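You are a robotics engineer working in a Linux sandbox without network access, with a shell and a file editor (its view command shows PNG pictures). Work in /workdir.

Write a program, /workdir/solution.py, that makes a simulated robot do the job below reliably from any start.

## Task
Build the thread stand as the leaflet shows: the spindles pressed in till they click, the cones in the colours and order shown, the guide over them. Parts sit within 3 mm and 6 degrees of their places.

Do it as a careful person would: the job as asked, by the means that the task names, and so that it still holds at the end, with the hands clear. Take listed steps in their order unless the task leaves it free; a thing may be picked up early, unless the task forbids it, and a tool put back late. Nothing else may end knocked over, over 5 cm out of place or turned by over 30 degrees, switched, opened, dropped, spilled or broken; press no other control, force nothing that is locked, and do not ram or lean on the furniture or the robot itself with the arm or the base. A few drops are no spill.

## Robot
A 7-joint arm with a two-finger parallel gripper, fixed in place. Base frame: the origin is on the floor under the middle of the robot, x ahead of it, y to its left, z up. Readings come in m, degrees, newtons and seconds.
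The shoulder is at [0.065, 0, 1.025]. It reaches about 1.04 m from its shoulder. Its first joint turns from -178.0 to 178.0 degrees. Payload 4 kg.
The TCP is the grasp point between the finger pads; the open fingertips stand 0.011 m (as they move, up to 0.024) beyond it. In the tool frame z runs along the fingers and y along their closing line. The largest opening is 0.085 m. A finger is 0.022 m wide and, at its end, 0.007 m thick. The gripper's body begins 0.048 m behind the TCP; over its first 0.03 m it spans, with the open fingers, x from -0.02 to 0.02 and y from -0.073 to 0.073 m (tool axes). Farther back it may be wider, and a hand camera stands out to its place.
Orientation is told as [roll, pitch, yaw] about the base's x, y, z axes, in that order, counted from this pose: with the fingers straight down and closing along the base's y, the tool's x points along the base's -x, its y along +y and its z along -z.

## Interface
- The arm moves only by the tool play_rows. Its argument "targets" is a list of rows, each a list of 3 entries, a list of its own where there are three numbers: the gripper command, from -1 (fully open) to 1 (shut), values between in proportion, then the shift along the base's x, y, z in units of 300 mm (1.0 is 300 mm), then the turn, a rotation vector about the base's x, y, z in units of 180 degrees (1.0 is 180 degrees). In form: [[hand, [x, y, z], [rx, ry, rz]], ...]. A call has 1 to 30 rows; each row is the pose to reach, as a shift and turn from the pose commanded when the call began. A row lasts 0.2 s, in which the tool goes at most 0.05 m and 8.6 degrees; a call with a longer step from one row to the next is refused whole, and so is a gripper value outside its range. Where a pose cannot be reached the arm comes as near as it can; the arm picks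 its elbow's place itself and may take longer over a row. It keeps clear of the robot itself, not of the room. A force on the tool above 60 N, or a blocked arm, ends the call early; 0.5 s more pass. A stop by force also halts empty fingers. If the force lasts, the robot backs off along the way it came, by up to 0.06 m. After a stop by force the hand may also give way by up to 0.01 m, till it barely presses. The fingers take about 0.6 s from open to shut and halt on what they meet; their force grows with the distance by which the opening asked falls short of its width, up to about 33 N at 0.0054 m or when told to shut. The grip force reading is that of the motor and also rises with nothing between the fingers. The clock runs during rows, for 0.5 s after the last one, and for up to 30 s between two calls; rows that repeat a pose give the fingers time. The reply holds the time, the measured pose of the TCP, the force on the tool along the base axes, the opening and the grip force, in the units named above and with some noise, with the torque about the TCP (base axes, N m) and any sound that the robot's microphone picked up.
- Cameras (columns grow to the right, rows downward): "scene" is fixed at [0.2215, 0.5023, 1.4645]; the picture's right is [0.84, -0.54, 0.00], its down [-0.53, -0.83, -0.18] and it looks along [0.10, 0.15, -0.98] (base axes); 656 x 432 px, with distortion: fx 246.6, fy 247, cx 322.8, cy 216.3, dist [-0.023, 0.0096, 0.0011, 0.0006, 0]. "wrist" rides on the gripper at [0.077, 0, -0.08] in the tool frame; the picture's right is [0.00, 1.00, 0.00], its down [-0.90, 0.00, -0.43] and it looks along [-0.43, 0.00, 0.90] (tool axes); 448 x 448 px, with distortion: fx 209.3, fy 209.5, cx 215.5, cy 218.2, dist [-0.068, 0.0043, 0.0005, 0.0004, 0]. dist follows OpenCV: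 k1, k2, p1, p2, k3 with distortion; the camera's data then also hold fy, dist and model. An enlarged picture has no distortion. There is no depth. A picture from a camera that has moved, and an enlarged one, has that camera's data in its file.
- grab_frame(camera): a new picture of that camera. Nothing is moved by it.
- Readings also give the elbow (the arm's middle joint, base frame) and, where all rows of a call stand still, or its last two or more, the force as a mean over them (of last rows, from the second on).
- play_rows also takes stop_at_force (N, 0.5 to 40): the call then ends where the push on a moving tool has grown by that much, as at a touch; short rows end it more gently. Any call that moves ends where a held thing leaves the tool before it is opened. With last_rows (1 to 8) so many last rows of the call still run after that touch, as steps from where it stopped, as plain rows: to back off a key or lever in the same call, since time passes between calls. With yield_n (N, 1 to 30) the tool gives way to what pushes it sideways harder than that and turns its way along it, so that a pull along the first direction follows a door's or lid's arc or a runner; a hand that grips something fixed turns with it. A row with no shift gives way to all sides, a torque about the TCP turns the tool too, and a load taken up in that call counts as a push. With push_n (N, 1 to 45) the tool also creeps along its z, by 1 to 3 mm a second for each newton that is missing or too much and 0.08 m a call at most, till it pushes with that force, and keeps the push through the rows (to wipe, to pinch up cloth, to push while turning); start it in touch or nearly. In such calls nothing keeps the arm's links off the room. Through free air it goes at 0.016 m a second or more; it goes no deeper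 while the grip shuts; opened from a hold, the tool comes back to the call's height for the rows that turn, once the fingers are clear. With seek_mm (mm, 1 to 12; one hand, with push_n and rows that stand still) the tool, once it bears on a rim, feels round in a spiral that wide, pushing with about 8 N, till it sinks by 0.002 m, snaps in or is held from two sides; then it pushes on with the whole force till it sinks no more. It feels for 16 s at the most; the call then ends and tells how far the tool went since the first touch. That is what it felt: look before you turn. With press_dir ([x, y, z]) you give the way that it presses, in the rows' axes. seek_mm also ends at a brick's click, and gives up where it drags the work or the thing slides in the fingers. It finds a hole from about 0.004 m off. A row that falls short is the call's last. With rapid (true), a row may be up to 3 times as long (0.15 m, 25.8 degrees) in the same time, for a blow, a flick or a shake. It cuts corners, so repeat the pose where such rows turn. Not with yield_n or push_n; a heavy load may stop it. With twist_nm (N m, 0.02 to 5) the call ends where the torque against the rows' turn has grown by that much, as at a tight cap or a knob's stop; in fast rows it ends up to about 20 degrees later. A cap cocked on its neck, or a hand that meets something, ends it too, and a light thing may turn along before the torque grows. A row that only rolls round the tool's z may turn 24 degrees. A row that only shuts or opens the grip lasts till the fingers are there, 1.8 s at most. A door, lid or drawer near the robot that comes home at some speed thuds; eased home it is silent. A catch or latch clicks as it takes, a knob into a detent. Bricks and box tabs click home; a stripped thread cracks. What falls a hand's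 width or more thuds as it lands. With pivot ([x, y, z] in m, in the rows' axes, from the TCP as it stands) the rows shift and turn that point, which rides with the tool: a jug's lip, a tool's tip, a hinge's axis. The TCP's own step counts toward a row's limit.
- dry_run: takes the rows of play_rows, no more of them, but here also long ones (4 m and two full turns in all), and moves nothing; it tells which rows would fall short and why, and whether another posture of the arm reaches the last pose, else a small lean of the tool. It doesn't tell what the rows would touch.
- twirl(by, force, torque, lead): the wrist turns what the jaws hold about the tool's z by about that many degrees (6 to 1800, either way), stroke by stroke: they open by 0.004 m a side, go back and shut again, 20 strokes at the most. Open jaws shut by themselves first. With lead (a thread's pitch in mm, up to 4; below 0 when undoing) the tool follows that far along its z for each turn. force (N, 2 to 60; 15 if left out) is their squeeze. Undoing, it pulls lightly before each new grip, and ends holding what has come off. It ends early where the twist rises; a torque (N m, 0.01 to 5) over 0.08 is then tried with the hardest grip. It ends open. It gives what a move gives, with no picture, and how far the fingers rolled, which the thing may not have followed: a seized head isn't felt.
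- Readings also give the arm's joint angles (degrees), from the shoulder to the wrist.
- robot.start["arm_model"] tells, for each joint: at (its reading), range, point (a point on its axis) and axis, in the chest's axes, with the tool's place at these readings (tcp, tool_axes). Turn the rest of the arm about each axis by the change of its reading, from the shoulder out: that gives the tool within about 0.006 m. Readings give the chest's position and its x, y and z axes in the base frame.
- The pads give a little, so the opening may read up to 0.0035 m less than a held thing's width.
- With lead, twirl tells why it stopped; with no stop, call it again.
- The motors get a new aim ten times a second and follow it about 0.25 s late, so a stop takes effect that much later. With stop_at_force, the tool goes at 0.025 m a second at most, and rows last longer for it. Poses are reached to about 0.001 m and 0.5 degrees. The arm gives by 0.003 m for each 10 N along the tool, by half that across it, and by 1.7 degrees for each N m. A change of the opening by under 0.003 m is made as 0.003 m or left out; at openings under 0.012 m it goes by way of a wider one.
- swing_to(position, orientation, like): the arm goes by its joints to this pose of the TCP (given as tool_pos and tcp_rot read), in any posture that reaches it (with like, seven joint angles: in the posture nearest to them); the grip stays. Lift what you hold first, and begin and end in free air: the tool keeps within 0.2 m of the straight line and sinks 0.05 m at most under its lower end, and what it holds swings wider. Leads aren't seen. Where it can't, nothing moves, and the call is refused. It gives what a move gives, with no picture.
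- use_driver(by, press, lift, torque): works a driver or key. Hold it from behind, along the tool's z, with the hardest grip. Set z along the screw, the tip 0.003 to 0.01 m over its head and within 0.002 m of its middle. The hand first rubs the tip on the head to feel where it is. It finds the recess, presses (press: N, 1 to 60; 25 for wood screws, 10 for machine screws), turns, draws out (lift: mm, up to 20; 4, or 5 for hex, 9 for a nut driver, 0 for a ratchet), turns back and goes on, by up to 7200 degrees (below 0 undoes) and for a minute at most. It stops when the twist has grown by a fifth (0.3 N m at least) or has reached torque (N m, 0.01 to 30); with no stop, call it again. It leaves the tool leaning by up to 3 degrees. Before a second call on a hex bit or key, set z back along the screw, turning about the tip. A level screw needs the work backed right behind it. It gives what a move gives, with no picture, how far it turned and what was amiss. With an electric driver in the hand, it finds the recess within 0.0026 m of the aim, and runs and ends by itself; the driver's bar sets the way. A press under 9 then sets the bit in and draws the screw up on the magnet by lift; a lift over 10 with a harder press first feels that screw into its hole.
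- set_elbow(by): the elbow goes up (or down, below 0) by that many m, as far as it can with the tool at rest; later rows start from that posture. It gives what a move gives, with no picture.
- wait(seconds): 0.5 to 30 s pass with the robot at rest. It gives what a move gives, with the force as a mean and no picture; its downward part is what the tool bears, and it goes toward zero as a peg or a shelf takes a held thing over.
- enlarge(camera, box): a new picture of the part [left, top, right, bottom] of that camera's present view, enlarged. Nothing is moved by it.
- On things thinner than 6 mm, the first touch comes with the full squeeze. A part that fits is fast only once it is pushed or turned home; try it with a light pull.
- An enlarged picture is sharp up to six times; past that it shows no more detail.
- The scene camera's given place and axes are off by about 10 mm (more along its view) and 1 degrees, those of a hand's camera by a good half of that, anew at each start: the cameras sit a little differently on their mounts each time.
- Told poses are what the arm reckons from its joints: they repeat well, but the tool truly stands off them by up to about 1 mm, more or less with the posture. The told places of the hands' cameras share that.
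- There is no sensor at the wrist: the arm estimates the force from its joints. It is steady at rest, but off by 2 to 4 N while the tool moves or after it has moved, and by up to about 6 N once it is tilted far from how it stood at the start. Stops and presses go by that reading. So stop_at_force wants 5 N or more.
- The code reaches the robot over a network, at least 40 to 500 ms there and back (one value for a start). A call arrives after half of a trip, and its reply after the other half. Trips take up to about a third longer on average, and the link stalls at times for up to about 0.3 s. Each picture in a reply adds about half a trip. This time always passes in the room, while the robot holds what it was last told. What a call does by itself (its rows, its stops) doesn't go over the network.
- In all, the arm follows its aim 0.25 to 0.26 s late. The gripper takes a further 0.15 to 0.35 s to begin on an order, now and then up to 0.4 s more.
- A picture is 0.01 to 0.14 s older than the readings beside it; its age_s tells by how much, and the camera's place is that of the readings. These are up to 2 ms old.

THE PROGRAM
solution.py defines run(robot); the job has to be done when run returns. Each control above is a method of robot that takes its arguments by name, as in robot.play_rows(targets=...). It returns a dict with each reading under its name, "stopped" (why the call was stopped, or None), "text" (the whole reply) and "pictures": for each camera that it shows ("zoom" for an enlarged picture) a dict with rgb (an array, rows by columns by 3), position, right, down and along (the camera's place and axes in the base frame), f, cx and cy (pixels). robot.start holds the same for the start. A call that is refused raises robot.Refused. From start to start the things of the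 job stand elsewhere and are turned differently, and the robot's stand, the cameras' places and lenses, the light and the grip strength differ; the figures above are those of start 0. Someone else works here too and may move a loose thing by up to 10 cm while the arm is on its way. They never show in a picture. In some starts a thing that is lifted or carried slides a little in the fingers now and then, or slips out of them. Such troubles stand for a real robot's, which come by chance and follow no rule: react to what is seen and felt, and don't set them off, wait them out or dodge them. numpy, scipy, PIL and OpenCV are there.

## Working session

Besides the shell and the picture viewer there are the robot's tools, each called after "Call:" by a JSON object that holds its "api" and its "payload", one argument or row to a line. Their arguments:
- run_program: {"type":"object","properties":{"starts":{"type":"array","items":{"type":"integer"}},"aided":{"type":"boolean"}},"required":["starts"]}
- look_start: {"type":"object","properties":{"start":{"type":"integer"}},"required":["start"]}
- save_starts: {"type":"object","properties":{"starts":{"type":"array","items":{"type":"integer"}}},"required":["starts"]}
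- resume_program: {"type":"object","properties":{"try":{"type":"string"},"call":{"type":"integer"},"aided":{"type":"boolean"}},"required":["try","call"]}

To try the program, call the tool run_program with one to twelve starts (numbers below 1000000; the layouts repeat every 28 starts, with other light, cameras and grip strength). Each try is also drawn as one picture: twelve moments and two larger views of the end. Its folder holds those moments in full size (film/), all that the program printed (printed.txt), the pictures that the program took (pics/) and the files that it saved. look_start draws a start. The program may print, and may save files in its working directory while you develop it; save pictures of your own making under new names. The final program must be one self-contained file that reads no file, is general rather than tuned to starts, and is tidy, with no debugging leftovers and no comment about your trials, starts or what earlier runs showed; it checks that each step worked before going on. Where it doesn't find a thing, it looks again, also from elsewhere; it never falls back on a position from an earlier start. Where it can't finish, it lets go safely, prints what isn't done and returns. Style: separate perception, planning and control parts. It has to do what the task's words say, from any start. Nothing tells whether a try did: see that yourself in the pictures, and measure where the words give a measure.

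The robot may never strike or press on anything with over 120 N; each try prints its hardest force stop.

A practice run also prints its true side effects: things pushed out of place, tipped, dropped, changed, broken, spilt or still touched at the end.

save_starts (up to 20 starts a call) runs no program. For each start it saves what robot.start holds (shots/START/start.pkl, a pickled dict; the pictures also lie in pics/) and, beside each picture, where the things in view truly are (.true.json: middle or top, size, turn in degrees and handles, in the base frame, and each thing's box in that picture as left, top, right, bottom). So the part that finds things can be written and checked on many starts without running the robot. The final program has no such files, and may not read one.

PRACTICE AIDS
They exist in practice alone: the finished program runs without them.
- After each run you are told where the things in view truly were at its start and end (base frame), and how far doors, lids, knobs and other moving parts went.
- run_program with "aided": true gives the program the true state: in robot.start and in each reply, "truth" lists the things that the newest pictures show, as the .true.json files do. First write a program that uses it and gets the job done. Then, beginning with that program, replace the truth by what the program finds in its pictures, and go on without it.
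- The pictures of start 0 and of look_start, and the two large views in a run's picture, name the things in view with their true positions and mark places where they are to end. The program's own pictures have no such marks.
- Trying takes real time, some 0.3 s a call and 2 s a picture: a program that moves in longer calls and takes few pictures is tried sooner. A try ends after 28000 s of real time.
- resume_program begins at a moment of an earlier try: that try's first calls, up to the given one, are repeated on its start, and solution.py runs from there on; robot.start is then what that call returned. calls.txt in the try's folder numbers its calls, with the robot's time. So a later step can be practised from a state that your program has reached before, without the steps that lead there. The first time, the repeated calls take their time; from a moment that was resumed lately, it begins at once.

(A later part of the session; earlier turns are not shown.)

View /workdir/runs/036_start2024/film.png

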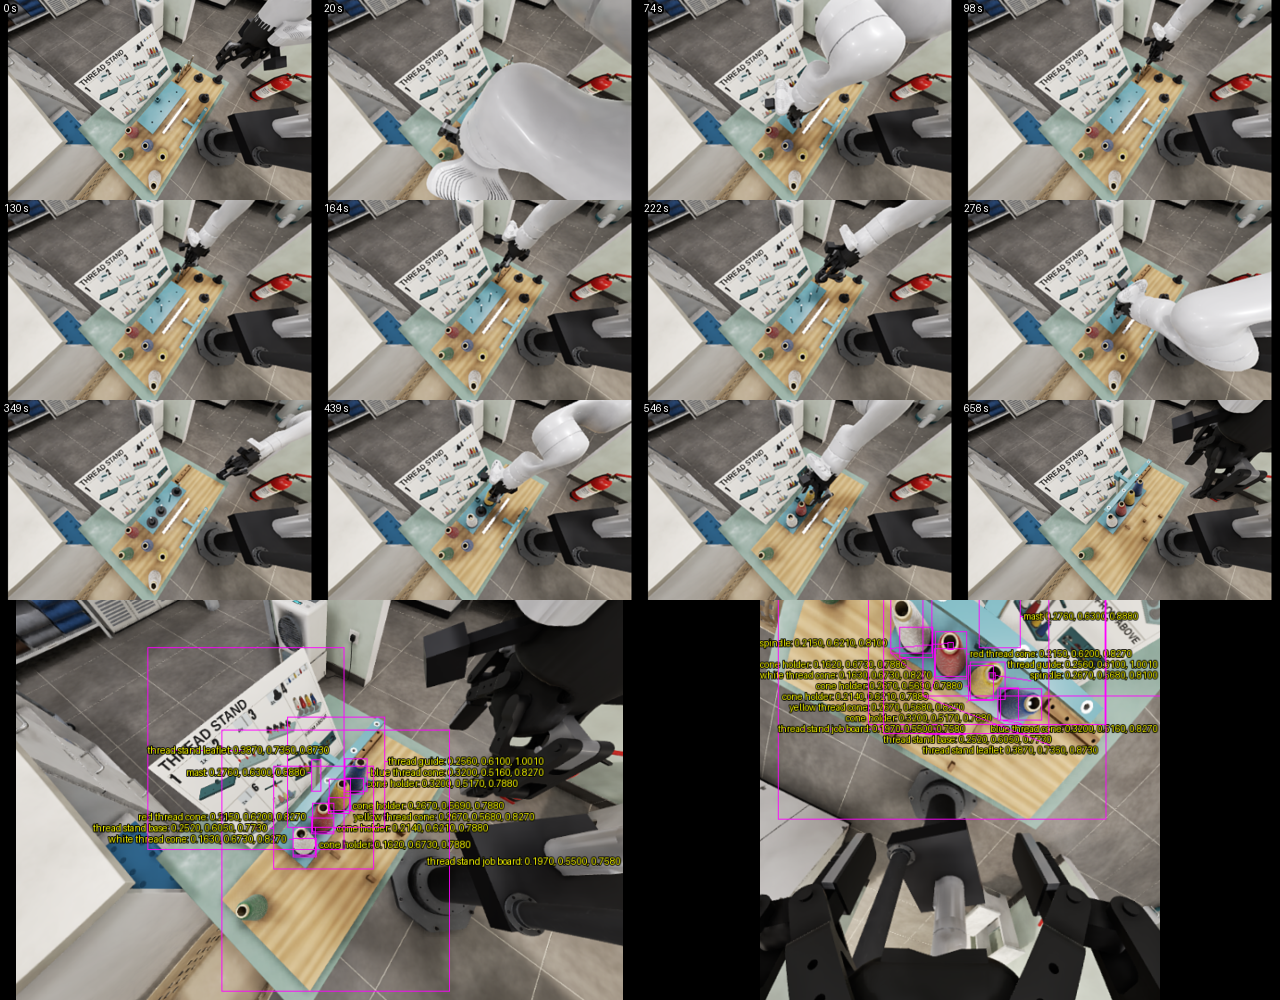

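View /workdir/runs/036_start2025/film.png

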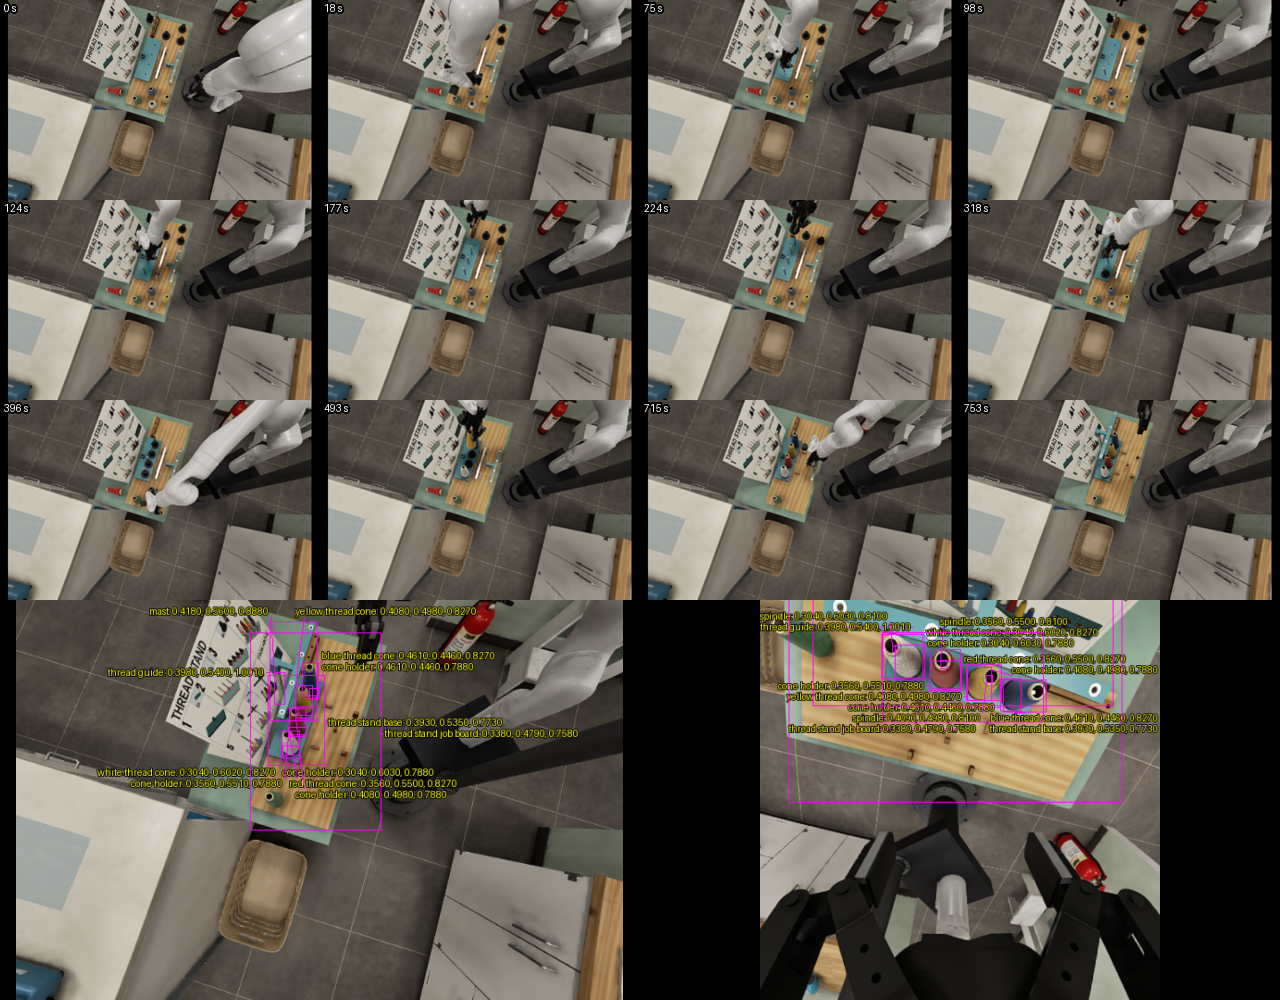

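View /workdir/runs/036_start2020/film.png

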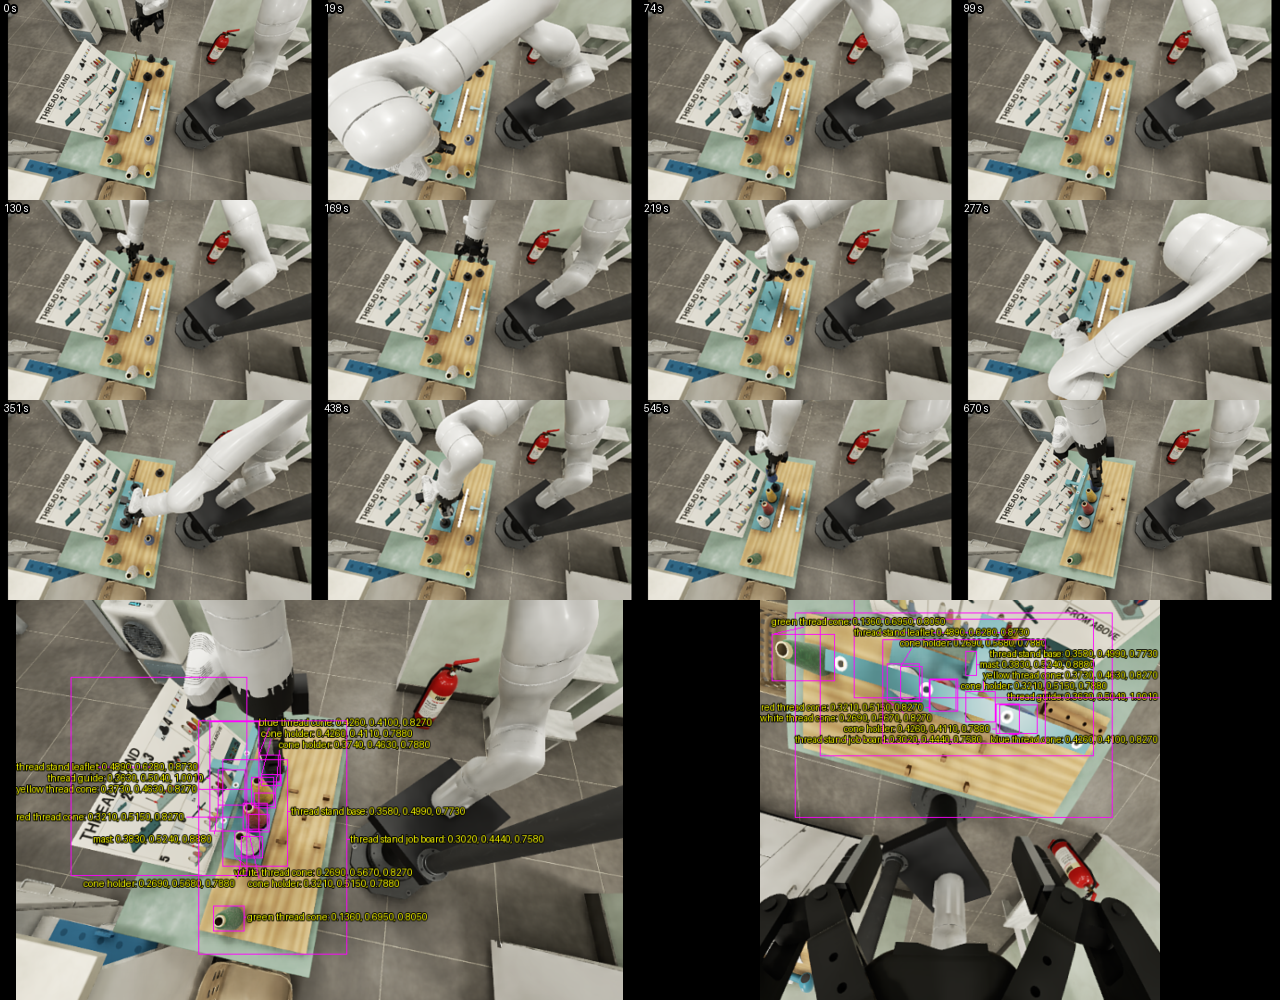

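Call:
{"api": "run_program", "payload": {
  "starts": [2026,2027,2028,2029,2030,2031,2032,2033,2034]
}}

```text
start 2026: the program ran to its end; ended at 625 s after 341 calls; force stops 0; side effects: none; picture: runs/037_start2026/film.png
truly, at the start (base frame, m): cone holder middle [0.367, 0.248, 0.77], turned 177.0 degrees; white thread cone middle [-0.006, 0.59, 0.805], turned 81.0 degrees; cone holder middle [0.482, 0.12, 0.767], turned 120.0 degrees; red thread cone middle [0.222, 0.763, 0.797], turned 27.0 degrees; cone holder middle [0.494, 0.322, 0.77], turned -123.0 degrees; yellow thread cone middle [0.129, 0.521, 0.805], turned 10.0 degrees; cone holder middle [0.557, 0.262, 0.77], turned 146.0 degrees; blue thread cone middle [0.097, 0.622, 0.805], turned 73.0 degrees; mast middle [0.293, 0.434, 0.764], turned -132.0 degrees; thread guide middle [0.239, 0.381, 0.77], turned -45.0 degrees; spindle middle [0.508, 0.387, 0.805], turned -45.0 degrees; spindle middle [0.538, 0.357, 0.805], turned -45.0 degrees; spindle middle [0.569, 0.327, 0.805], turned -45.0 degrees; spindle middle [0.599, 0.296, 0.805], turned -45.0 degrees; thread stand job board middle [0.303, 0.444, 0.758], turned -45.0 degrees; thread stand base middle [0.358, 0.499, 0.773], turned -45.0 degrees
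truly, at the end (base frame, m): cone holder middle [0.374, 0.463, 0.788], turned -119.0 degrees; white thread cone middle [0.269, 0.568, 0.827], turned 77.0 degrees; cone holder middle [0.321, 0.515, 0.788], turned 90.0 degrees; red thread cone middle [0.321, 0.515, 0.827], turned 69.0 degrees; cone holder middle [0.268, 0.568, 0.788], turned -133.0 degrees; yellow thread cone middle [0.373, 0.463, 0.827], turned 8.0 degrees; cone holder middle [0.426, 0.411, 0.788], turned 151.0 degrees; blue thread cone middle [0.426, 0.41, 0.827], turned 65.0 degrees; mast middle [0.383, 0.524, 0.888], turned 135.0 degrees; thread guide middle [0.363, 0.504, 1.001], turned -45.0 degrees; thread stand base middle [0.358, 0.499, 0.773], turned -45.0 degrees; thread stand job board middle [0.303, 0.444, 0.758], turned -45.0 degrees; thread stand leaflet middle [0.538, 0.579, 0.873], turned -46.0 degrees; green thread cone middle [0.136, 0.695, 0.805], turned -45.0 degrees
Setback: the part slipped out of the fingers
The thread stand is built.

start 2027: the program ran to its end; ended at 694 s after 339 calls; force stops 0; side effects: none; picture: runs/037_start2027/film.png
truly, at the start (base frame, m): cone holder middle [0.354, 0.316, 0.77], turned -32.0 degrees; white thread cone middle [0.035, 0.711, 0.805], turned -176.0 degrees; cone holder middle [0.469, 0.177, 0.767], turned 42.0 degrees; red thread cone middle [0.228, 0.738, 0.805], turned -45.0 degrees; cone holder middle [0.459, 0.372, 0.77], turned -45.0 degrees; yellow thread cone middle [0.097, 0.617, 0.805], turned 50.0 degrees; cone holder middle [0.536, 0.304, 0.77], turned 56.0 degrees; blue thread cone middle [0.161, 0.67, 0.805], turned -45.0 degrees; mast middle [0.293, 0.505, 0.764], turned -131.0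 degrees; thread guide middle [0.239, 0.452, 0.77], turned -45.0 degrees; spindle middle [0.508, 0.458, 0.805], turned -45.0 degrees; spindle middle [0.538, 0.428, 0.805], turned -45.0 degrees; spindle middle [0.568, 0.398, 0.805], turned -45.0 degrees; spindle middle [0.599, 0.367, 0.805], turned -45.0 degrees
truly, at the end (base frame, m): cone holder middle [0.374, 0.533, 0.788], turned -84.0 degrees; white thread cone middle [0.269, 0.638, 0.827], turned -177.0 degrees; cone holder middle [0.321, 0.586, 0.788], turned 21.0 degrees; red thread cone middle [0.321, 0.586, 0.827], turned -38.0 degrees; cone holder middle [0.426, 0.482, 0.788], turned -49.0 degrees; yellow thread cone middle [0.373, 0.533, 0.827], turned 47.0 degrees; cone holder middle [0.269, 0.638, 0.788], turned 85.0 degrees; blue thread cone middle [0.426, 0.481, 0.827], turned -48.0 degrees; mast middle [0.383, 0.595, 0.888], turned 45.0 degrees; thread guide middle [0.363, 0.575, 1.001], turned -45.0 degrees; spindle middle [0.426, 0.481, 0.81], turned -45.0 degrees; spindle middle [0.373, 0.533, 0.81], turned -45.0 degrees; spindle middle [0.321, 0.586, 0.81], turned -45.0 degrees; thread stand job board middle [0.302, 0.515, 0.758], turned -45.0 degrees; thread stand base middle [0.358, 0.57, 0.773], turned -45.0 degrees; thread stand leaflet middle [0.484, 0.696, 0.873], turned -45.0 degrees
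Setback: a part isn't where it was
The thread stand is built.

start 2028: the program ran to its end; ended at 576 s after 328 calls; force stops 0; side effects: none; picture: runs/037_start2028/film.png
truly, at the start (base frame, m): cone holder middle [0.281, 0.294, 0.77], turned -17.0 degrees; white thread cone middle [-0.026, 0.733, 0.805], turned -99.0 degrees; cone holder middle [0.509, 0.289, 0.767], turned 69.0 degrees; red thread cone middle [0.158, 0.738, 0.805], turned -45.0 degrees; cone holder middle [0.397, 0.245, 0.77], turned -25.0 degrees; yellow thread cone middle [-0.058, 0.634, 0.805], turned -76.0 degrees; cone holder middle [0.59, 0.386, 0.766], turned -52.0 degrees; blue thread cone middle [0.079, 0.618, 0.805], turned 22.0 degrees; mast middle [0.222, 0.505, 0.764], turned -130.0 degrees; thread guide middle [0.169, 0.452, 0.77], turned -45.0 degrees; spindle middle [0.437, 0.458, 0.805], turned -45.0 degrees; spindle middle [0.467, 0.428, 0.805], turned -45.0 degrees; spindle middle [0.498, 0.397, 0.805], turned -45.0 degrees; spindle middle [0.528, 0.367, 0.805], turned -45.0 degrees
truly, at the end (base frame, m): cone holder middle [0.303, 0.534, 0.788], turned 31.0 degrees; white thread cone middle [0.198, 0.637, 0.827], turned -99.0 degrees; cone holder middle [0.198, 0.638, 0.788], turned 54.0 degrees; red thread cone middle [0.25, 0.586, 0.827], turned -38.0 degrees; cone holder middle [0.251, 0.586, 0.788], turned -89.0 degrees; yellow thread cone middle [0.302, 0.533, 0.827], turned -76.0 degrees; cone holder middle [0.356, 0.481, 0.788], turned -37.0 degrees; blue thread cone middle [0.355, 0.481, 0.827], turned 27.0 degrees; mast middle [0.312, 0.595, 0.888], turned 135.0 degrees; thread guide middle [0.292, 0.575, 1.001],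 turned -45.0 degrees; spindle middle [0.355, 0.481, 0.81], turned -45.0 degrees; spindle middle [0.303, 0.533, 0.81], turned -45.0 degrees; spindle middle [0.25, 0.586, 0.81], turned -45.0 degrees; spindle middle [0.198, 0.638, 0.81], turned -45.0 degrees; thread stand job board middle [0.232, 0.515, 0.758], turned -45.0 degrees; thread stand base middle [0.287, 0.57, 0.773], turned -45.0 degrees
The thread stand is built.

start 2029: the program ran to its end; ended at 648 s after 331 calls; force stops 0; side effects: none; picture: runs/037_start2029/film.png
truly, at the start (base frame, m): cone holder middle [0.37, 0.212, 0.77], turned 157.0 degrees; white thread cone middle [0.034, 0.646, 0.805], turned -163.0 degrees; cone holder middle [0.451, 0.168, 0.77], turned -45.0 degrees; red thread cone middle [0.228, 0.667, 0.805], turned -45.0 degrees; cone holder middle [0.411, 0.289, 0.77], turned -134.0 degrees; yellow thread cone middle [0.041, 0.526, 0.805], turned 60.0 degrees; cone holder middle [0.522, 0.218, 0.77], turned 120.0 degrees; blue thread cone middle [0.161, 0.6, 0.805], turned -45.0 degrees; mast middle [0.293, 0.434, 0.764], turned -130.0 degrees; thread guide middle [0.239, 0.381, 0.77], turned -45.0 degrees; spindle middle [0.508, 0.388, 0.805], turned -45.0 degrees; spindle middle [0.538, 0.357, 0.805], turned -45.0 degrees; spindle middle [0.568, 0.327, 0.805], turned -45.0 degrees; spindle middle [0.599, 0.297, 0.805], turned -45.0 degrees; thread stand job board middle [0.302, 0.444, 0.758], turned -45.0 degrees; green thread cone middle [0.136, 0.695, 0.805], turned -45.0 degrees
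truly, at the end (base frame, m): cone holder middle [0.373, 0.462, 0.788], turned 83.0 degrees; white thread cone middle [0.268, 0.567, 0.827], turned -157.0 degrees; cone holder middle [0.32, 0.515, 0.788], turned -87.0 degrees; red thread cone middle [0.321, 0.515, 0.827], turned -48.0 degrees; cone holder middle [0.269, 0.567, 0.788], turned -94.0 degrees; yellow thread cone middle [0.373, 0.462, 0.827], turned 61.0 degrees; cone holder middle [0.426, 0.411, 0.788], turned 120.0 degrees; blue thread cone middle [0.425, 0.41, 0.827], turned -41.0 degrees; mast middle [0.383, 0.524, 0.888], turned 135.0 degrees; thread guide middle [0.362, 0.504, 1.001], turned -45.0 degrees; spindle middle [0.426, 0.41, 0.81], turned -45.0 degrees; thread stand base middle [0.358, 0.499, 0.773], turned -45.0 degrees; thread stand job board middle [0.303, 0.444, 0.758], turned -45.0 degrees; thread stand leaflet middle [0.468, 0.642, 0.873], turned -44.0 degrees; green thread cone middle [0.136, 0.695, 0.805], turned -45.0 degrees
The thread stand is built.

start 2030: the program ran to its end; ended at 644 s after 325 calls; force stops 0; side effects: none; picture: runs/037_start2030/film.png
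truly, at the start (base frame, m): cone holder middle [0.325, 0.238, 0.77], turned -25.0 degrees; white thread cone middle [-0.055, 0.692, 0.805], turned 4.0 degrees; cone holder middle [0.373, 0.149, 0.766], turned -16.0 degrees; red thread cone middle [0.104, 0.767, 0.805], turned 167.0 degrees; cone holder middle [0.353, 0.337, 0.77], turned -45.0 degrees; yellow thread cone middle [-0.076, 0.571, 0.805], turned -14.0 degrees; cone holder middle [0.416, 0.275, 0.77], turned -45.0 degrees; blue thread cone middle [0.015, 0.601, 0.805], turned -45.0 degrees; mast middle [0.186, 0.47, 0.764], turned -130.0 degrees; thread guide middle [0.161, 0.381, 0.768], turned -44.0 degrees; spindle middle [0.401, 0.423, 0.805], turned -45.0 degrees; spindle middle [0.432, 0.393, 0.805], turned -45.0 degrees; spindle middle [0.462, 0.362, 0.805], turned -45.0 degrees; spindle middle [0.493, 0.332, 0.805], turned -45.0 degrees; thread stand job board middle [0.196, 0.479, 0.758], turned -45.0 degrees; thread stand base middle [0.252, 0.535, 0.773], turned -45.0 degrees
truly, at the end (base frame, m): cone holder middle [0.267, 0.498, 0.788], turned -100.0 degrees; white thread cone middle [0.162, 0.602, 0.827], turned 2.0 degrees; cone holder middle [0.214, 0.551, 0.788], turned -73.0 degrees; red thread cone middle [0.215, 0.55, 0.827], turned -149.0 degrees; cone holder middle [0.162, 0.603, 0.788], turned -19.0 degrees; yellow thread cone middle [0.267, 0.498, 0.827], turned -10.0 degrees; cone holder middle [0.32, 0.446, 0.788], turned -49.0 degrees; blue thread cone middle [0.319, 0.445, 0.827], turned -48.0 degrees; mast middle [0.277, 0.56, 0.888], turned 135.0 degrees; thread guide middle [0.257, 0.539, 1.001], turned -45.0 degrees; spindle middle [0.319, 0.446, 0.81], turned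 -45.0 degrees; thread stand base middle [0.251, 0.535, 0.773], turned -45.0 degrees; thread stand job board middle [0.196, 0.48, 0.758], turned -45.0 degrees; thread stand leaflet middle [0.391, 0.649, 0.873], turned -44.0 degrees; green thread cone middle [0.03, 0.73, 0.805], turned -45.0 degrees
The thread stand is built.

start 2031: the program ran to its end; ended at 604 s after 326 calls; force stops 0; side effects: none; picture: runs/037_start2031/film.png
truly, at the start (base frame, m): cone holder middle [0.336, 0.236, 0.77], turned 51.0 degrees; white thread cone middle [0.037, 0.68, 0.805], turned 20.0 degrees; cone holder middle [0.416, 0.204, 0.77], turned -45.0 degrees; red thread cone middle [0.165, 0.769, 0.805], turned 138.0 degrees; cone holder middle [0.427, 0.347, 0.77], turned 157.0 degrees; yellow thread cone middle [0.055, 0.564, 0.805], turned -45.0 degrees; cone holder middle [0.531, 0.27, 0.77], turned -152.0 degrees; blue thread cone middle [0.126, 0.635, 0.805], turned -45.0 degrees; mast middle [0.257, 0.47, 0.764], turned -131.0 degrees; thread guide middle [0.204, 0.416, 0.77], turned -45.0 degrees; spindle middle [0.472, 0.423, 0.805], turned -45.0 degrees; spindle middle [0.503, 0.393, 0.805], turned -45.0 degrees; spindle middle [0.533, 0.362, 0.805], turned -45.0 degrees; spindle middle [0.563, 0.332, 0.805], turned -45.0 degrees; thread stand job board middle [0.267, 0.48, 0.758], turned -45.0 degrees; thread stand base middle [0.322, 0.535, 0.773], turned -45.0 degrees
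truly, at the end (base frame, m): cone holder middle [0.338, 0.499, 0.788], turned -28.0 degrees; white thread cone middle [0.233, 0.602, 0.827], turned 25.0 degrees; cone holder middle [0.285, 0.551, 0.788], turned -95.0 degrees; red thread cone middle [0.285, 0.55, 0.827], turned 165.0 degrees; cone holder middle [0.234, 0.603, 0.788], turned 175.0 degrees; yellow thread cone middle [0.338, 0.498, 0.827], turned -49.0 degrees; cone holder middle [0.391, 0.446, 0.788], turned -152.0 degrees; blue thread cone middle [0.391, 0.446, 0.827], turned -45.0 degrees; mast middle [0.347, 0.56, 0.888], turned 45.0 degrees; thread guide middle [0.327, 0.54, 1.001], turned -45.0 degrees; spindle middle [0.39, 0.446, 0.81], turned -45.0 degrees; thread stand job board middle [0.267, 0.48, 0.758], turned -45.0 degrees; thread stand base middle [0.322, 0.535, 0.773], turned -45.0 degrees; thread stand leaflet middle [0.449, 0.661, 0.873], turned -45.0 degrees
The thread stand is built.

start 2032: the program ran to its end; ended at 603 s after 327 calls; force stops 0; side effects: none; picture: runs/037_start2032/film.png
truly, at the start (base frame, m): cone holder middle [0.308, 0.26, 0.77], turned 19.0 degrees; white thread cone middle [-0.079, 0.61, 0.805], turned -19.0 degrees; cone holder middle [0.375, 0.16, 0.767], turned -92.0 degrees; red thread cone middle [0.122, 0.702, 0.805], turned -45.0 degrees; cone holder middle [0.354, 0.337, 0.77], turned -45.0 degrees; yellow thread cone middle [0.018, 0.558, 0.805], turned 149.0 degrees; cone holder middle [0.416, 0.274, 0.77], turned -45.0 degrees; blue thread cone middle [0.055, 0.635, 0.805], turned -45.0 degrees; mast middle [0.187, 0.47, 0.764], turned -131.0 degrees; thread guide middle [0.133, 0.416, 0.77], turned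 -45.0 degrees; spindle middle [0.402, 0.423, 0.805], turned -45.0 degrees; spindle middle [0.432, 0.392, 0.805], turned -45.0 degrees; spindle middle [0.462, 0.362, 0.805], turned -45.0 degrees; spindle middle [0.493, 0.332, 0.805], turned -45.0 degrees; thread stand job board middle [0.197, 0.479, 0.758], turned -45.0 degrees; thread stand base middle [0.252, 0.535, 0.773], turned -45.0 degrees
truly, at the end (base frame, m): cone holder middle [0.267, 0.498, 0.788], turned 78.0 degrees; white thread cone middle [0.163, 0.603, 0.827], turned -19.0 degrees; cone holder middle [0.215, 0.551, 0.788], turned -136.0 degrees; red thread cone middle [0.215, 0.55, 0.827], turned -43.0 degrees; cone holder middle [0.163, 0.603, 0.788], turned -18.0 degrees; yellow thread cone middle [0.268, 0.498, 0.827], turned 146.0 degrees; cone holder middle [0.32, 0.446, 0.788], turned -37.0 degrees; blue thread cone middle [0.32, 0.446, 0.827], turned -44.0 degrees; mast middle [0.277, 0.56, 0.888], turned 135.0 degrees; thread guide middle [0.256, 0.54, 1.001], turned -45.0 degrees; spindle middle [0.32, 0.446, 0.81], turned -45.0 degrees; thread stand base middle [0.252, 0.535, 0.773], turned -45.0 degrees; thread stand job board middle [0.196, 0.48, 0.758], turned -45.0 degrees; thread stand leaflet middle [0.378, 0.661, 0.873], turned -45.0 degrees; green thread cone middle [0.03, 0.73, 0.805], turned -45.0 degrees
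The thread stand is built.

start 2033: the program ran to its end; ended at 551 s after 324 calls; force stops 0; side effects: none; picture: runs/037_start2033/film.png
truly, at the start (base frame, m): cone holder middle [0.623, 0.426, 0.766], turned 155.0 degrees; white thread cone middle [0.008, 0.714, 0.805], turned -169.0 degrees; cone holder middle [0.494, 0.306, 0.77], turned -12.0 degrees; red thread cone middle [0.208, 0.769, 0.805], turned -136.0 degrees; cone holder middle [0.375, 0.373, 0.77], turned 173.0 degrees; yellow thread cone middle [0.055, 0.635, 0.805], turned -45.0 degrees; cone holder middle [0.471, 0.422, 0.77], turned 147.0 degrees; blue thread cone middle [0.126, 0.706, 0.805], turned -45.0 degrees; mast middle [0.257, 0.54, 0.764], turned -131.0 degrees; thread guide middle [0.204, 0.487, 0.77], turned -45.0 degrees; spindle middle [0.472, 0.494, 0.805], turned -45.0 degrees; spindle middle [0.503, 0.463, 0.805], turned -45.0 degrees; spindle middle [0.533, 0.433, 0.805], turned -45.0 degrees; spindle middle [0.563, 0.403, 0.805], turned -45.0 degrees
truly, at the end (base frame, m): cone holder middle [0.233, 0.674, 0.788], turned 161.0 degrees; white thread cone middle [0.233, 0.673, 0.827], turned -172.0 degrees; cone holder middle [0.286, 0.622, 0.788], turned -55.0 degrees; red thread cone middle [0.286, 0.621, 0.827], turned -89.0 degrees; cone holder middle [0.338, 0.569, 0.788], turned -156.0 degrees; yellow thread cone middle [0.338, 0.569, 0.827], turned -48.0 degrees; cone holder middle [0.391, 0.517, 0.788], turned 143.0 degrees; blue thread cone middle [0.39, 0.516, 0.827], turned -52.0 degrees; mast middle [0.347, 0.631, 0.888], turned 45.0 degrees; thread guide middle [0.327, 0.611, 1.001], turned -45.0 degrees; spindle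 middle [0.39, 0.516, 0.81], turned -45.0 degrees; spindle middle [0.338, 0.569, 0.81], turned -45.0 degrees; spindle middle [0.285, 0.621, 0.81], turned -45.0 degrees; thread stand job board middle [0.267, 0.55, 0.758], turned -45.0 degrees; thread stand base middle [0.322, 0.605, 0.773], turned -45.0 degrees
The thread stand is built.

start 2034: the program ran to its end; ended at 658 s after 380 calls; force stops 0; side effects: none; picture: runs/037_start2034/film.png
truly, at the start (base frame, m): cone holder middle [0.286, 0.381, 0.77], turned 51.0 degrees; white thread cone middle [-0.043, 0.748, 0.805], turned 30.0 degrees; cone holder middle [0.374, 0.294, 0.77], turned -138.0 degrees; red thread cone middle [0.157, 0.808, 0.805], turned -45.0 degrees; cone holder middle [0.411, 0.476, 0.77], turned -140.0 degrees; yellow thread cone middle [0.02, 0.67, 0.805], turned -45.0 degrees; cone holder middle [0.454, 0.368, 0.77], turned 71.0 degrees; blue thread cone middle [0.102, 0.74, 0.805], turned 133.0 degrees; mast middle [0.222, 0.576, 0.764], turned -131.0 degrees; thread guide middle [0.167, 0.554, 0.757], turned -45.0 degrees; spindle middle [0.437, 0.529, 0.805], turned -45.0 degrees; spindle middle [0.467, 0.499, 0.805], turned -45.0 degrees; spindle middle [0.498, 0.468, 0.805], turned -45.0 degrees; spindle middle [0.528, 0.438, 0.805], turned -45.0 degrees
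truly, at the end (base frame, m): cone holder middle [0.302, 0.605, 0.788], turned 96.0 degrees; white thread cone middle [0.198, 0.709, 0.827], turned 30.0 degrees; cone holder middle [0.198, 0.709, 0.788], turned -108.0 degrees; red thread cone middle [0.25, 0.656, 0.827], turned -9.0 degrees; cone holder middle [0.355, 0.552, 0.788], turned -142.0 degrees; yellow thread cone middle [0.302, 0.604, 0.827], turned -42.0 degrees; cone holder middle [0.25, 0.657, 0.788], turned 101.0 degrees; blue thread cone middle [0.355, 0.552, 0.827], turned 131.0 degrees; mast middle [0.312, 0.666, 0.888], turned 135.0 degrees; thread guide middle [0.292, 0.645, 1.001], turned -45.0 degrees; spindle middle [0.355, 0.552, 0.81], turned -45.0 degrees; spindle middle [0.302, 0.604, 0.81], turned -45.0 degrees; spindle middle [0.25, 0.656, 0.81], turned -45.0 degrees; thread stand job board middle [0.232, 0.586, 0.758], turned -45.0 degrees; thread stand base middle [0.287, 0.641, 0.773], turned -45.0 degrees
The thread stand is built.
```

Call:
{"api": "run_program", "payload": {
  "starts": [2035,2036,2037,2038,2039,2040,2041,2042,2043]
}}

```text
start 2035: the program ran to its end; ended at 573 s after 338 calls; force stops 0; side effects: none; picture: runs/038_start2035/film.png
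truly, at the start (base frame, m): cone holder middle [0.449, 0.288, 0.77], turned 99.0 degrees; white thread cone middle [0.097, 0.727, 0.805], turned -45.0 degrees; cone holder middle [0.508, 0.206, 0.766], turned -152.0 degrees; red thread cone middle [0.263, 0.773, 0.805], turned -45.0 degrees; cone holder middle [0.495, 0.407, 0.77], turned -45.0 degrees; yellow thread cone middle [0.137, 0.603, 0.805], turned -160.0 degrees; cone holder middle [0.633, 0.332, 0.766], turned 128.0 degrees; blue thread cone middle [0.036, 0.675, 0.805], turned 111.0 degrees; mast middle [0.328, 0.54, 0.764], turned -130.0 degrees; thread guide middle [0.275, 0.487, 0.77], turned -45.0 degrees; spindle middle [0.543, 0.494, 0.805], turned -45.0 degrees; spindle middle [0.573, 0.463, 0.805], turned -45.0 degrees; spindle middle [0.604, 0.433, 0.805], turned -45.0 degrees; spindle middle [0.634, 0.403, 0.805], turned -45.0 degrees; thread stand job board middle [0.338, 0.55, 0.758], turned -45.0 degrees; thread stand base middle [0.393, 0.605, 0.773], turned -45.0 degrees
truly, at the end (base frame, m): cone holder middle [0.409, 0.569, 0.788], turned 52.0 degrees; white thread cone middle [0.303, 0.673, 0.827], turned -61.0 degrees; cone holder middle [0.356, 0.621, 0.788], turned -171.0 degrees; red thread cone middle [0.356, 0.621, 0.827], turned -22.0 degrees; cone holder middle [0.461, 0.516, 0.788], turned -34.0 degrees; yellow thread cone middle [0.408, 0.569, 0.827], turned -161.0 degrees; cone holder middle [0.304, 0.674, 0.788], turned 125.0 degrees; blue thread cone middle [0.46, 0.517, 0.827], turned 109.0 degrees; mast middle [0.418, 0.63, 0.888], turned 45.0 degrees; thread guide middle [0.398, 0.61, 1.001], turned -45.0 degrees; spindle middle [0.461, 0.516, 0.81], turned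 -30.0 degrees; spindle middle [0.408, 0.569, 0.81], turned -30.0 degrees; spindle middle [0.356, 0.621, 0.81], turned -15.0 degrees; thread stand job board middle [0.338, 0.55, 0.758], turned -45.0 degrees; thread stand base middle [0.393, 0.605, 0.773], turned -45.0 degrees
Setback: the part slipped out of the fingers
The thread stand is built.

start 2036: the program ran to its end; ended at 795 s after 370 calls; force stops 0; side effects: none; picture: runs/038_start2036/film.png
truly, at the start (base frame, m): cone holder middle [0.389, 0.231, 0.77], turned -45.0 degrees; white thread cone middle [0.037, 0.609, 0.805], turned 142.0 degrees; cone holder middle [0.44, 0.15, 0.77], turned -24.0 degrees; red thread cone middle [0.228, 0.667, 0.805], turned -45.0 degrees; cone holder middle [0.459, 0.301, 0.77], turned -45.0 degrees; yellow thread cone middle [0.09, 0.529, 0.805], turned -45.0 degrees; cone holder middle [0.549, 0.27, 0.77], turned -122.0 degrees; blue thread cone middle [0.161, 0.6, 0.805], turned -45.0 degrees; mast middle [0.293, 0.434, 0.764], turned -131.0 degrees; thread guide middle [0.239, 0.381, 0.77], turned -45.0 degrees; spindle middle [0.508, 0.388, 0.805], turned -45.0 degrees; spindle middle [0.538, 0.357, 0.805], turned -45.0 degrees; spindle middle [0.568, 0.327, 0.805], turned -45.0 degrees; spindle middle [0.599, 0.297, 0.805], turned -45.0 degrees
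truly, at the end (base frame, m): cone holder middle [0.374, 0.463, 0.788], turned -104.0 degrees; white thread cone middle [0.269, 0.568, 0.827], turned 149.0 degrees; cone holder middle [0.321, 0.515, 0.788], turned -68.0 degrees; red thread cone middle [0.321, 0.515, 0.827], turned -43.0 degrees; cone holder middle [0.425, 0.411, 0.788], turned -45.0 degrees; yellow thread cone middle [0.373, 0.462, 0.827], turned -51.0 degrees; cone holder middle [0.269, 0.568, 0.788], turned -92.0 degrees; blue thread cone middle [0.425, 0.41, 0.827], turned -38.0 degrees; mast middle [0.383, 0.524, 0.888], turned 135.0 degrees; thread guide middle [0.363, 0.504, 1.001], turned -45.0 degrees; spindle middle [0.425, 0.41, 0.81], turned -45.0 degrees; thread stand job board middle [0.302, 0.444, 0.758], turned -45.0 degrees; thread stand base middle [0.358, 0.499, 0.773], turned -45.0 degrees; thread stand leaflet middle [0.484, 0.626, 0.873], turned -45.0 degrees; green thread cone middle [0.136, 0.695, 0.805], turned -45.0 degrees
Setback: the seat of the white mast doesn't show clearly
Setback: the white mast didn't find its way in
The thread stand is built.

start 2037: the program ran to its end; ended at 582 s after 322 calls; force stops 0; side effects: none; picture: runs/038_start2037/film.png
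truly, at the start (base frame, m): cone holder middle [0.413, 0.235, 0.77], turned -51.0 degrees; white thread cone middle [0.038, 0.641, 0.805], turned -68.0 degrees; cone holder middle [0.518, 0.185, 0.77], turned -112.0 degrees; red thread cone middle [0.246, 0.689, 0.805], turned 46.0 degrees; cone holder middle [0.488, 0.327, 0.77], turned -132.0 degrees; yellow thread cone middle [0.126, 0.532, 0.805], turned -64.0 degrees; cone holder middle [0.557, 0.275, 0.77], turned -45.0 degrees; blue thread cone middle [0.179, 0.629, 0.805], turned -161.0 degrees; mast middle [0.328, 0.47, 0.764], turned -131.0 degrees; thread guide middle [0.275, 0.416, 0.77], turned -45.0 degrees; spindle middle [0.543, 0.423, 0.805], turned -45.0 degrees; spindle middle [0.573, 0.393, 0.805], turned -45.0 degrees; spindle middle [0.604, 0.362, 0.805], turned -45.0 degrees; spindle middle [0.634, 0.332, 0.805], turned -45.0 degrees; thread stand job board middle [0.338, 0.48, 0.758], turned -45.0 degrees; thread stand base middle [0.393, 0.535, 0.773], turned -45.0 degrees
truly, at the end (base frame, m): cone holder middle [0.356, 0.551, 0.788], turned -106.0 degrees; white thread cone middle [0.304, 0.602, 0.827], turned -72.0 degrees; cone holder middle [0.409, 0.499, 0.788], turned -128.0 degrees; red thread cone middle [0.356, 0.551, 0.827], turned 44.0 degrees; cone holder middle [0.461, 0.446, 0.788], turned -134.0 degrees; yellow thread cone middle [0.409, 0.497, 0.827], turned -63.0 degrees; cone holder middle [0.304, 0.603, 0.788], turned -63.0 degrees; blue thread cone middle [0.461, 0.445, 0.827], turned -167.0 degrees; mast middle [0.418, 0.56, 0.888], turned 135.0 degrees; thread guide middle [0.398, 0.54, 1.001], turned -45.0 degrees; spindle middle [0.461, 0.446, 0.81],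 turned -45.0 degrees; spindle middle [0.409, 0.498, 0.81], turned -45.0 degrees; spindle middle [0.356, 0.55, 0.81], turned -45.0 degrees; spindle middle [0.304, 0.603, 0.81], turned -45.0 degrees; thread stand job board middle [0.338, 0.48, 0.758], turned -45.0 degrees; thread stand base middle [0.393, 0.535, 0.773], turned -45.0 degrees
The thread stand is built.

start 2038: the program ran to its end; ended at 529 s after 321 calls; force stops 0; side effects: none; picture: runs/038_start2038/film.png
truly, at the start (base frame, m): cone holder middle [0.702, 0.036, 0.77], turned -11.0 degrees; white thread cone middle [0.741, -0.462, 0.805], turned 105.0 degrees; cone holder middle [0.704, 0.209, 0.766], turned 130.0 degrees; red thread cone middle [0.453, -0.44, 0.795], turned 83.0 degrees; cone holder middle [0.587, 0.099, 0.77], turned -54.0 degrees; yellow thread cone middle [0.738, -0.38, 0.805], turned -169.0 degrees; cone holder middle [0.59, 0.213, 0.766], turned -24.0 degrees; blue thread cone middle [0.57, -0.36, 0.805], turned 40.0 degrees; mast middle [0.636, -0.15, 0.764], turned 3.0 degrees; thread guide middle [0.711, -0.15, 0.77], turned 90.0 degrees; spindle middle [0.517, 0.035, 0.805], turned 90.0 degrees; spindle middle [0.517, 0.078, 0.805], turned 90.0 degrees; spindle middle [0.517, 0.121, 0.805], turned 90.0 degrees; spindle middle [0.517, 0.164, 0.805], turned 90.0 degrees; green thread cone middle [0.562, -0.445, 0.805], turned 90.0 degrees; thread stand leaflet middle [0.364, -0.087, 0.873], turned 90.0 degrees
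truly, at the end (base frame, m): cone holder middle [0.559, -0.039, 0.788], turned -11.0 degrees; white thread cone middle [0.559, -0.26, 0.827], turned 62.0 degrees; cone holder middle [0.559, -0.261, 0.788], turned 130.0 degrees; red thread cone middle [0.558, -0.187, 0.827], turned 87.0 degrees; cone holder middle [0.559, -0.113, 0.788], turned -26.0 degrees; yellow thread cone middle [0.56, -0.113, 0.827], turned 156.0 degrees; cone holder middle [0.56, -0.187, 0.788], turned -25.0 degrees; blue thread cone middle [0.559, -0.038, 0.827], turned 46.0 degrees; mast middle [0.509, -0.15, 0.888], turned -90.0 degrees; thread guide middle [0.537, -0.15, 1.001], turned 90.0 degrees; spindle middle [0.559, -0.039, 0.81], turned 91.0 degrees; spindle middle [0.559, -0.113, 0.81], turned 90.0 degrees; thread stand leaflet middle [0.364, -0.087, 0.873], turned 90.0 degrees; thread stand base middle [0.544, -0.15, 0.773], turned 90.0 degrees; thread stand job board middle [0.622, -0.15, 0.758], turned 90.0 degrees; green thread cone middle [0.562, -0.445, 0.805], turned 90.0 degrees
The thread stand is built.

start 2039: the program ran to its end; ended at 555 s after 330 calls; force stops 0; side effects: none; picture: runs/038_start2039/film.png
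truly, at the start (base frame, m): cone holder middle [0.36, 0.233, 0.77], turned 108.0 degrees; white thread cone middle [-0.011, 0.606, 0.805], turned 146.0 degrees; cone holder middle [0.456, 0.132, 0.77], turned 20.0 degrees; red thread cone middle [0.228, 0.667, 0.805], turned -45.0 degrees; cone holder middle [0.459, 0.301, 0.77], turned -45.0 degrees; yellow thread cone middle [0.102, 0.502, 0.805], turned 13.0 degrees; cone holder middle [0.552, 0.224, 0.77], turned -158.0 degrees; blue thread cone middle [0.145, 0.584, 0.805], turned -69.0 degrees; mast middle [0.293, 0.434, 0.764], turned -131.0 degrees; thread guide middle [0.239, 0.381, 0.77], turned -45.0 degrees; spindle middle [0.508, 0.388, 0.805], turned -45.0 degrees; spindle middle [0.538, 0.357, 0.805], turned -45.0 degrees; spindle middle [0.568, 0.327, 0.805], turned -45.0 degrees; spindle middle [0.599, 0.297, 0.805], turned -45.0 degrees
truly, at the end (base frame, m): cone holder middle [0.374, 0.462, 0.788], turned 171.0 degrees; white thread cone middle [0.269, 0.568, 0.827], turned 143.0 degrees; cone holder middle [0.321, 0.516, 0.788], turned 92.0 degrees; red thread cone middle [0.32, 0.516, 0.827], turned -50.0 degrees; cone holder middle [0.426, 0.411, 0.788], turned -49.0 degrees; yellow thread cone middle [0.373, 0.462, 0.827], turned 16.0 degrees; cone holder middle [0.269, 0.568, 0.788], turned 158.0 degrees; blue thread cone middle [0.426, 0.41, 0.827], turned -72.0 degrees; mast middle [0.382, 0.525, 0.888], turned 135.0 degrees; thread guide middle [0.363, 0.504, 1.001], turned -45.0 degrees; spindle middle [0.426, 0.41, 0.81], turned -45.0 degrees; thread stand job board middle [0.303, 0.444, 0.758], turned -45.0 degrees; thread stand base middle [0.358, 0.499, 0.773], turned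 -45.0 degrees; thread stand leaflet middle [0.488, 0.625, 0.873], turned -44.0 degrees; green thread cone middle [0.136, 0.695, 0.805], turned -45.0 degrees
The thread stand is built.

start 2040: the program ran to its end; ended at 578 s after 325 calls; force stops 0; side effects: none; picture: runs/038_start2040/film.png
truly, at the start (base frame, m): cone holder middle [0.404, 0.333, 0.77], turned -39.0 degrees; white thread cone middle [0.12, 0.595, 0.805], turned 128.0 degrees; cone holder middle [0.534, 0.246, 0.767], turned -135.0 degrees; red thread cone middle [0.263, 0.773, 0.805], turned -45.0 degrees; cone holder middle [0.515, 0.418, 0.77], turned 158.0 degrees; yellow thread cone middle [0.178, 0.661, 0.805], turned -110.0 degrees; cone holder middle [0.591, 0.297, 0.766], turned 131.0 degrees; blue thread cone middle [0.028, 0.677, 0.805], turned 155.0 degrees; mast middle [0.328, 0.54, 0.764], turned -131.0 degrees; thread guide middle [0.275, 0.487, 0.77], turned -45.0 degrees; spindle middle [0.543, 0.494, 0.805], turned -45.0 degrees; spindle middle [0.573, 0.463, 0.805], turned -45.0 degrees; spindle middle [0.604, 0.433, 0.805], turned -45.0 degrees; spindle middle [0.634, 0.403, 0.805], turned -45.0 degrees; thread stand job board middle [0.338, 0.55, 0.758], turned -45.0 degrees; thread stand base middle [0.393, 0.605, 0.773], turned -45.0 degrees
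truly, at the end (base frame, m): cone holder middle [0.409, 0.569, 0.788], turned -90.0 degrees; white thread cone middle [0.304, 0.674, 0.827], turned 125.0 degrees; cone holder middle [0.356, 0.621, 0.788], turned -135.0 degrees; red thread cone middle [0.356, 0.62, 0.827], turned -20.0 degrees; cone holder middle [0.461, 0.517, 0.788], turned 164.0 degrees; yellow thread cone middle [0.409, 0.568, 0.827], turned -109.0 degrees; cone holder middle [0.304, 0.674, 0.788], turned 132.0 degrees; blue thread cone middle [0.461, 0.515, 0.827], turned 161.0 degrees; mast middle [0.418, 0.631, 0.888], turned 45.0 degrees; thread guide middle [0.398, 0.611, 1.001], turned -45.0 degrees; spindle middle [0.408, 0.569, 0.81], turned -30.0 degrees; spindle middle [0.356, 0.621, 0.81], turned -15.0 degrees; thread stand job board middle [0.338, 0.55, 0.758], turned -45.0 degrees; thread stand base middle [0.393, 0.605, 0.773], turned -45.0 degrees
The thread stand is built.

start 2041: the program ran to its end; ended at 608 s after 338 calls; force stops 0; side effects: none; picture: runs/038_start2041/film.png
truly, at the start (base frame, m): cone holder middle [0.424, 0.337, 0.77], turned -45.0 degrees; white thread cone middle [0.034, 0.721, 0.805], turned 15.0 degrees; cone holder middle [0.533, 0.246, 0.767], turned -148.0 degrees; red thread cone middle [0.264, 0.773, 0.805], turned -45.0 degrees; cone holder middle [0.495, 0.407, 0.77], turned -45.0 degrees; yellow thread cone middle [0.103, 0.774, 0.805], turned 138.0 degrees; cone holder middle [0.557, 0.345, 0.77], turned -45.0 degrees; blue thread cone middle [0.138, 0.663, 0.805], turned -79.0 degrees; mast middle [0.328, 0.54, 0.764], turned -130.0 degrees; thread guide middle [0.275, 0.487, 0.77], turned -45.0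 degrees; spindle middle [0.543, 0.494, 0.805], turned -45.0 degrees; spindle middle [0.573, 0.463, 0.805], turned -45.0 degrees; spindle middle [0.604, 0.433, 0.805], turned -45.0 degrees; spindle middle [0.634, 0.402, 0.805], turned -45.0 degrees; thread stand job board middle [0.338, 0.55, 0.758], turned -45.0 degrees; thread stand base middle [0.393, 0.605, 0.773], turned -45.0 degrees
truly, at the end (base frame, m): cone holder middle [0.409, 0.569, 0.788], turned -90.0 degrees; white thread cone middle [0.304, 0.674, 0.827], turned 9.0 degrees; cone holder middle [0.304, 0.674, 0.788], turned -150.0 degrees; red thread cone middle [0.357, 0.62, 0.827], turned -27.0 degrees; cone holder middle [0.461, 0.517, 0.788], turned -37.0 degrees; yellow thread cone middle [0.408, 0.568, 0.827], turned 151.0 degrees; cone holder middle [0.357, 0.621, 0.788], turned -82.0 degrees; blue thread cone middle [0.461, 0.516, 0.827], turned -76.0 degrees; mast middle [0.418, 0.63, 0.888], turned 45.0 degrees; thread guide middle [0.398, 0.61, 1.001], turned -45.0 degrees; spindle middle [0.409, 0.569, 0.81], turned -30.0 degrees; spindle middle [0.356, 0.621, 0.81], turned -15.0 degrees; thread stand job board middle [0.338, 0.55, 0.758], turned -45.0 degrees; thread stand base middle [0.393, 0.605, 0.773], turned -45.0 degrees
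Setback: a part isn't where it was
The thread stand is built.

start 2042: the program ran to its end; ended at 652 s after 332 calls; force stops 0; side effects: none; picture: runs/038_start2042/film.png
truly, at the start (base frame, m): cone holder middle [0.374, 0.339, 0.77], turned 62.0 degrees; white thread cone middle [0.02, 0.701, 0.805], turned 30.0 degrees; cone holder middle [0.515, 0.223, 0.766], turned 81.0 degrees; red thread cone middle [0.263, 0.773, 0.805], turned -45.0 degrees; cone holder middle [0.495, 0.407, 0.77], turned -45.0 degrees; yellow thread cone middle [0.088, 0.776, 0.805], turned 70.0 degrees; cone holder middle [0.596, 0.342, 0.77], turned -90.0 degrees; blue thread cone middle [0.196, 0.706, 0.805], turned -45.0 degrees; mast middle [0.328, 0.54, 0.764], turned -130.0 degrees; thread guide middle [0.275, 0.487, 0.77], turned -45.0 degrees; spindle middle [0.543, 0.494, 0.805], turned -45.0 degrees; spindle middle [0.573, 0.463, 0.805], turned -45.0 degrees; spindle middle [0.604, 0.433, 0.805], turned -45.0 degrees; spindle middle [0.634, 0.403, 0.805], turned -45.0 degrees; thread stand job board middle [0.338, 0.55, 0.758], turned -45.0 degrees; thread stand base middle [0.393, 0.605, 0.773], turned -45.0 degrees
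truly, at the end (base frame, m): cone holder middle [0.409, 0.569, 0.788], turned 0.0 degrees; white thread cone middle [0.303, 0.673, 0.827], turned 29.0 degrees; cone holder middle [0.304, 0.674, 0.788], turned 82.0 degrees; red thread cone middle [0.356, 0.621, 0.827], turned -24.0 degrees; cone holder middle [0.461, 0.517, 0.788], turned -33.0 degrees; yellow thread cone middle [0.409, 0.569, 0.827], turned 87.0 degrees; cone holder middle [0.356, 0.622, 0.788], turned -109.0 degrees; blue thread cone middle [0.461, 0.516, 0.827], turned -51.0 degrees; mast middle [0.418, 0.631, 0.888], turned 45.0 degrees; thread guide middle [0.398, 0.611, 1.001], turned -45.0 degrees; spindle middle [0.409, 0.569, 0.81], turned -30.0 degrees; spindle middle [0.356, 0.621, 0.81], turned -15.0 degrees; thread stand job board middle [0.338, 0.55, 0.758], turned -45.0 degrees; thread stand base middle [0.393, 0.605, 0.773], turned -45.0 degrees
The thread stand is built.

start 2043: the program ran to its end; ended at 884 s after 368 calls; force stops 0; side effects: none; picture: runs/038_start2043/film.png
truly, at the start (base frame, m): cone holder middle [0.32, 0.26, 0.77], turned -38.0 degrees; white thread cone middle [0.001, 0.692, 0.805], turned -33.0 degrees; cone holder middle [0.416, 0.204, 0.77], turned -45.0 degrees; red thread cone middle [0.237, 0.822, 0.761], turned -68.0 degrees; cone holder middle [0.406, 0.318, 0.77], turned -80.0 degrees; yellow thread cone middle [0.049, 0.522, 0.805], turned -128.0 degrees; cone holder middle [0.523, 0.256, 0.77], turned 0.0 degrees; blue thread cone middle [0.096, 0.615, 0.805], turned -149.0 degrees; mast middle [0.257, 0.47, 0.764], turned -133.0 degrees; thread guide middle [0.224, 0.417, 0.757], turned 133.0 degrees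; spindle middle [0.472, 0.423, 0.805], turned -45.0 degrees; spindle middle [0.503, 0.393, 0.805], turned -45.0 degrees; spindle middle [0.533, 0.362, 0.805], turned -45.0 degrees; spindle middle [0.563, 0.332, 0.805], turned -45.0 degrees; thread stand job board middle [0.267, 0.48, 0.758], turned -45.0 degrees
truly, at the end (base frame, m): cone holder middle [0.338, 0.498, 0.788], turned 22.0 degrees; white thread cone middle [0.232, 0.602, 0.827], turned -35.0 degrees; cone holder middle [0.285, 0.551, 0.788], turned -103.0 degrees; red thread cone middle [0.286, 0.55, 0.827], turned 27.0 degrees; cone holder middle [0.234, 0.603, 0.788], turned -52.0 degrees; yellow thread cone middle [0.338, 0.498, 0.827], turned -133.0 degrees; cone holder middle [0.39, 0.446, 0.788], turned 0.0 degrees; blue thread cone middle [0.39, 0.445, 0.827], turned -148.0 degrees; mast middle [0.347, 0.56, 0.888], turned 135.0 degrees; thread guide middle [0.327, 0.54, 1.001], turned -45.0 degrees; spindle middle [0.39, 0.446, 0.81], turned -45.0 degrees; thread stand job board middle [0.267, 0.48, 0.758], turned -45.0 degrees; thread stand base middle [0.322, 0.535, 0.773], turned -45.0 degrees; thread stand leaflet middle [0.456, 0.66, 0.873], turned -45.0 degrees
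The thread stand is built.
```

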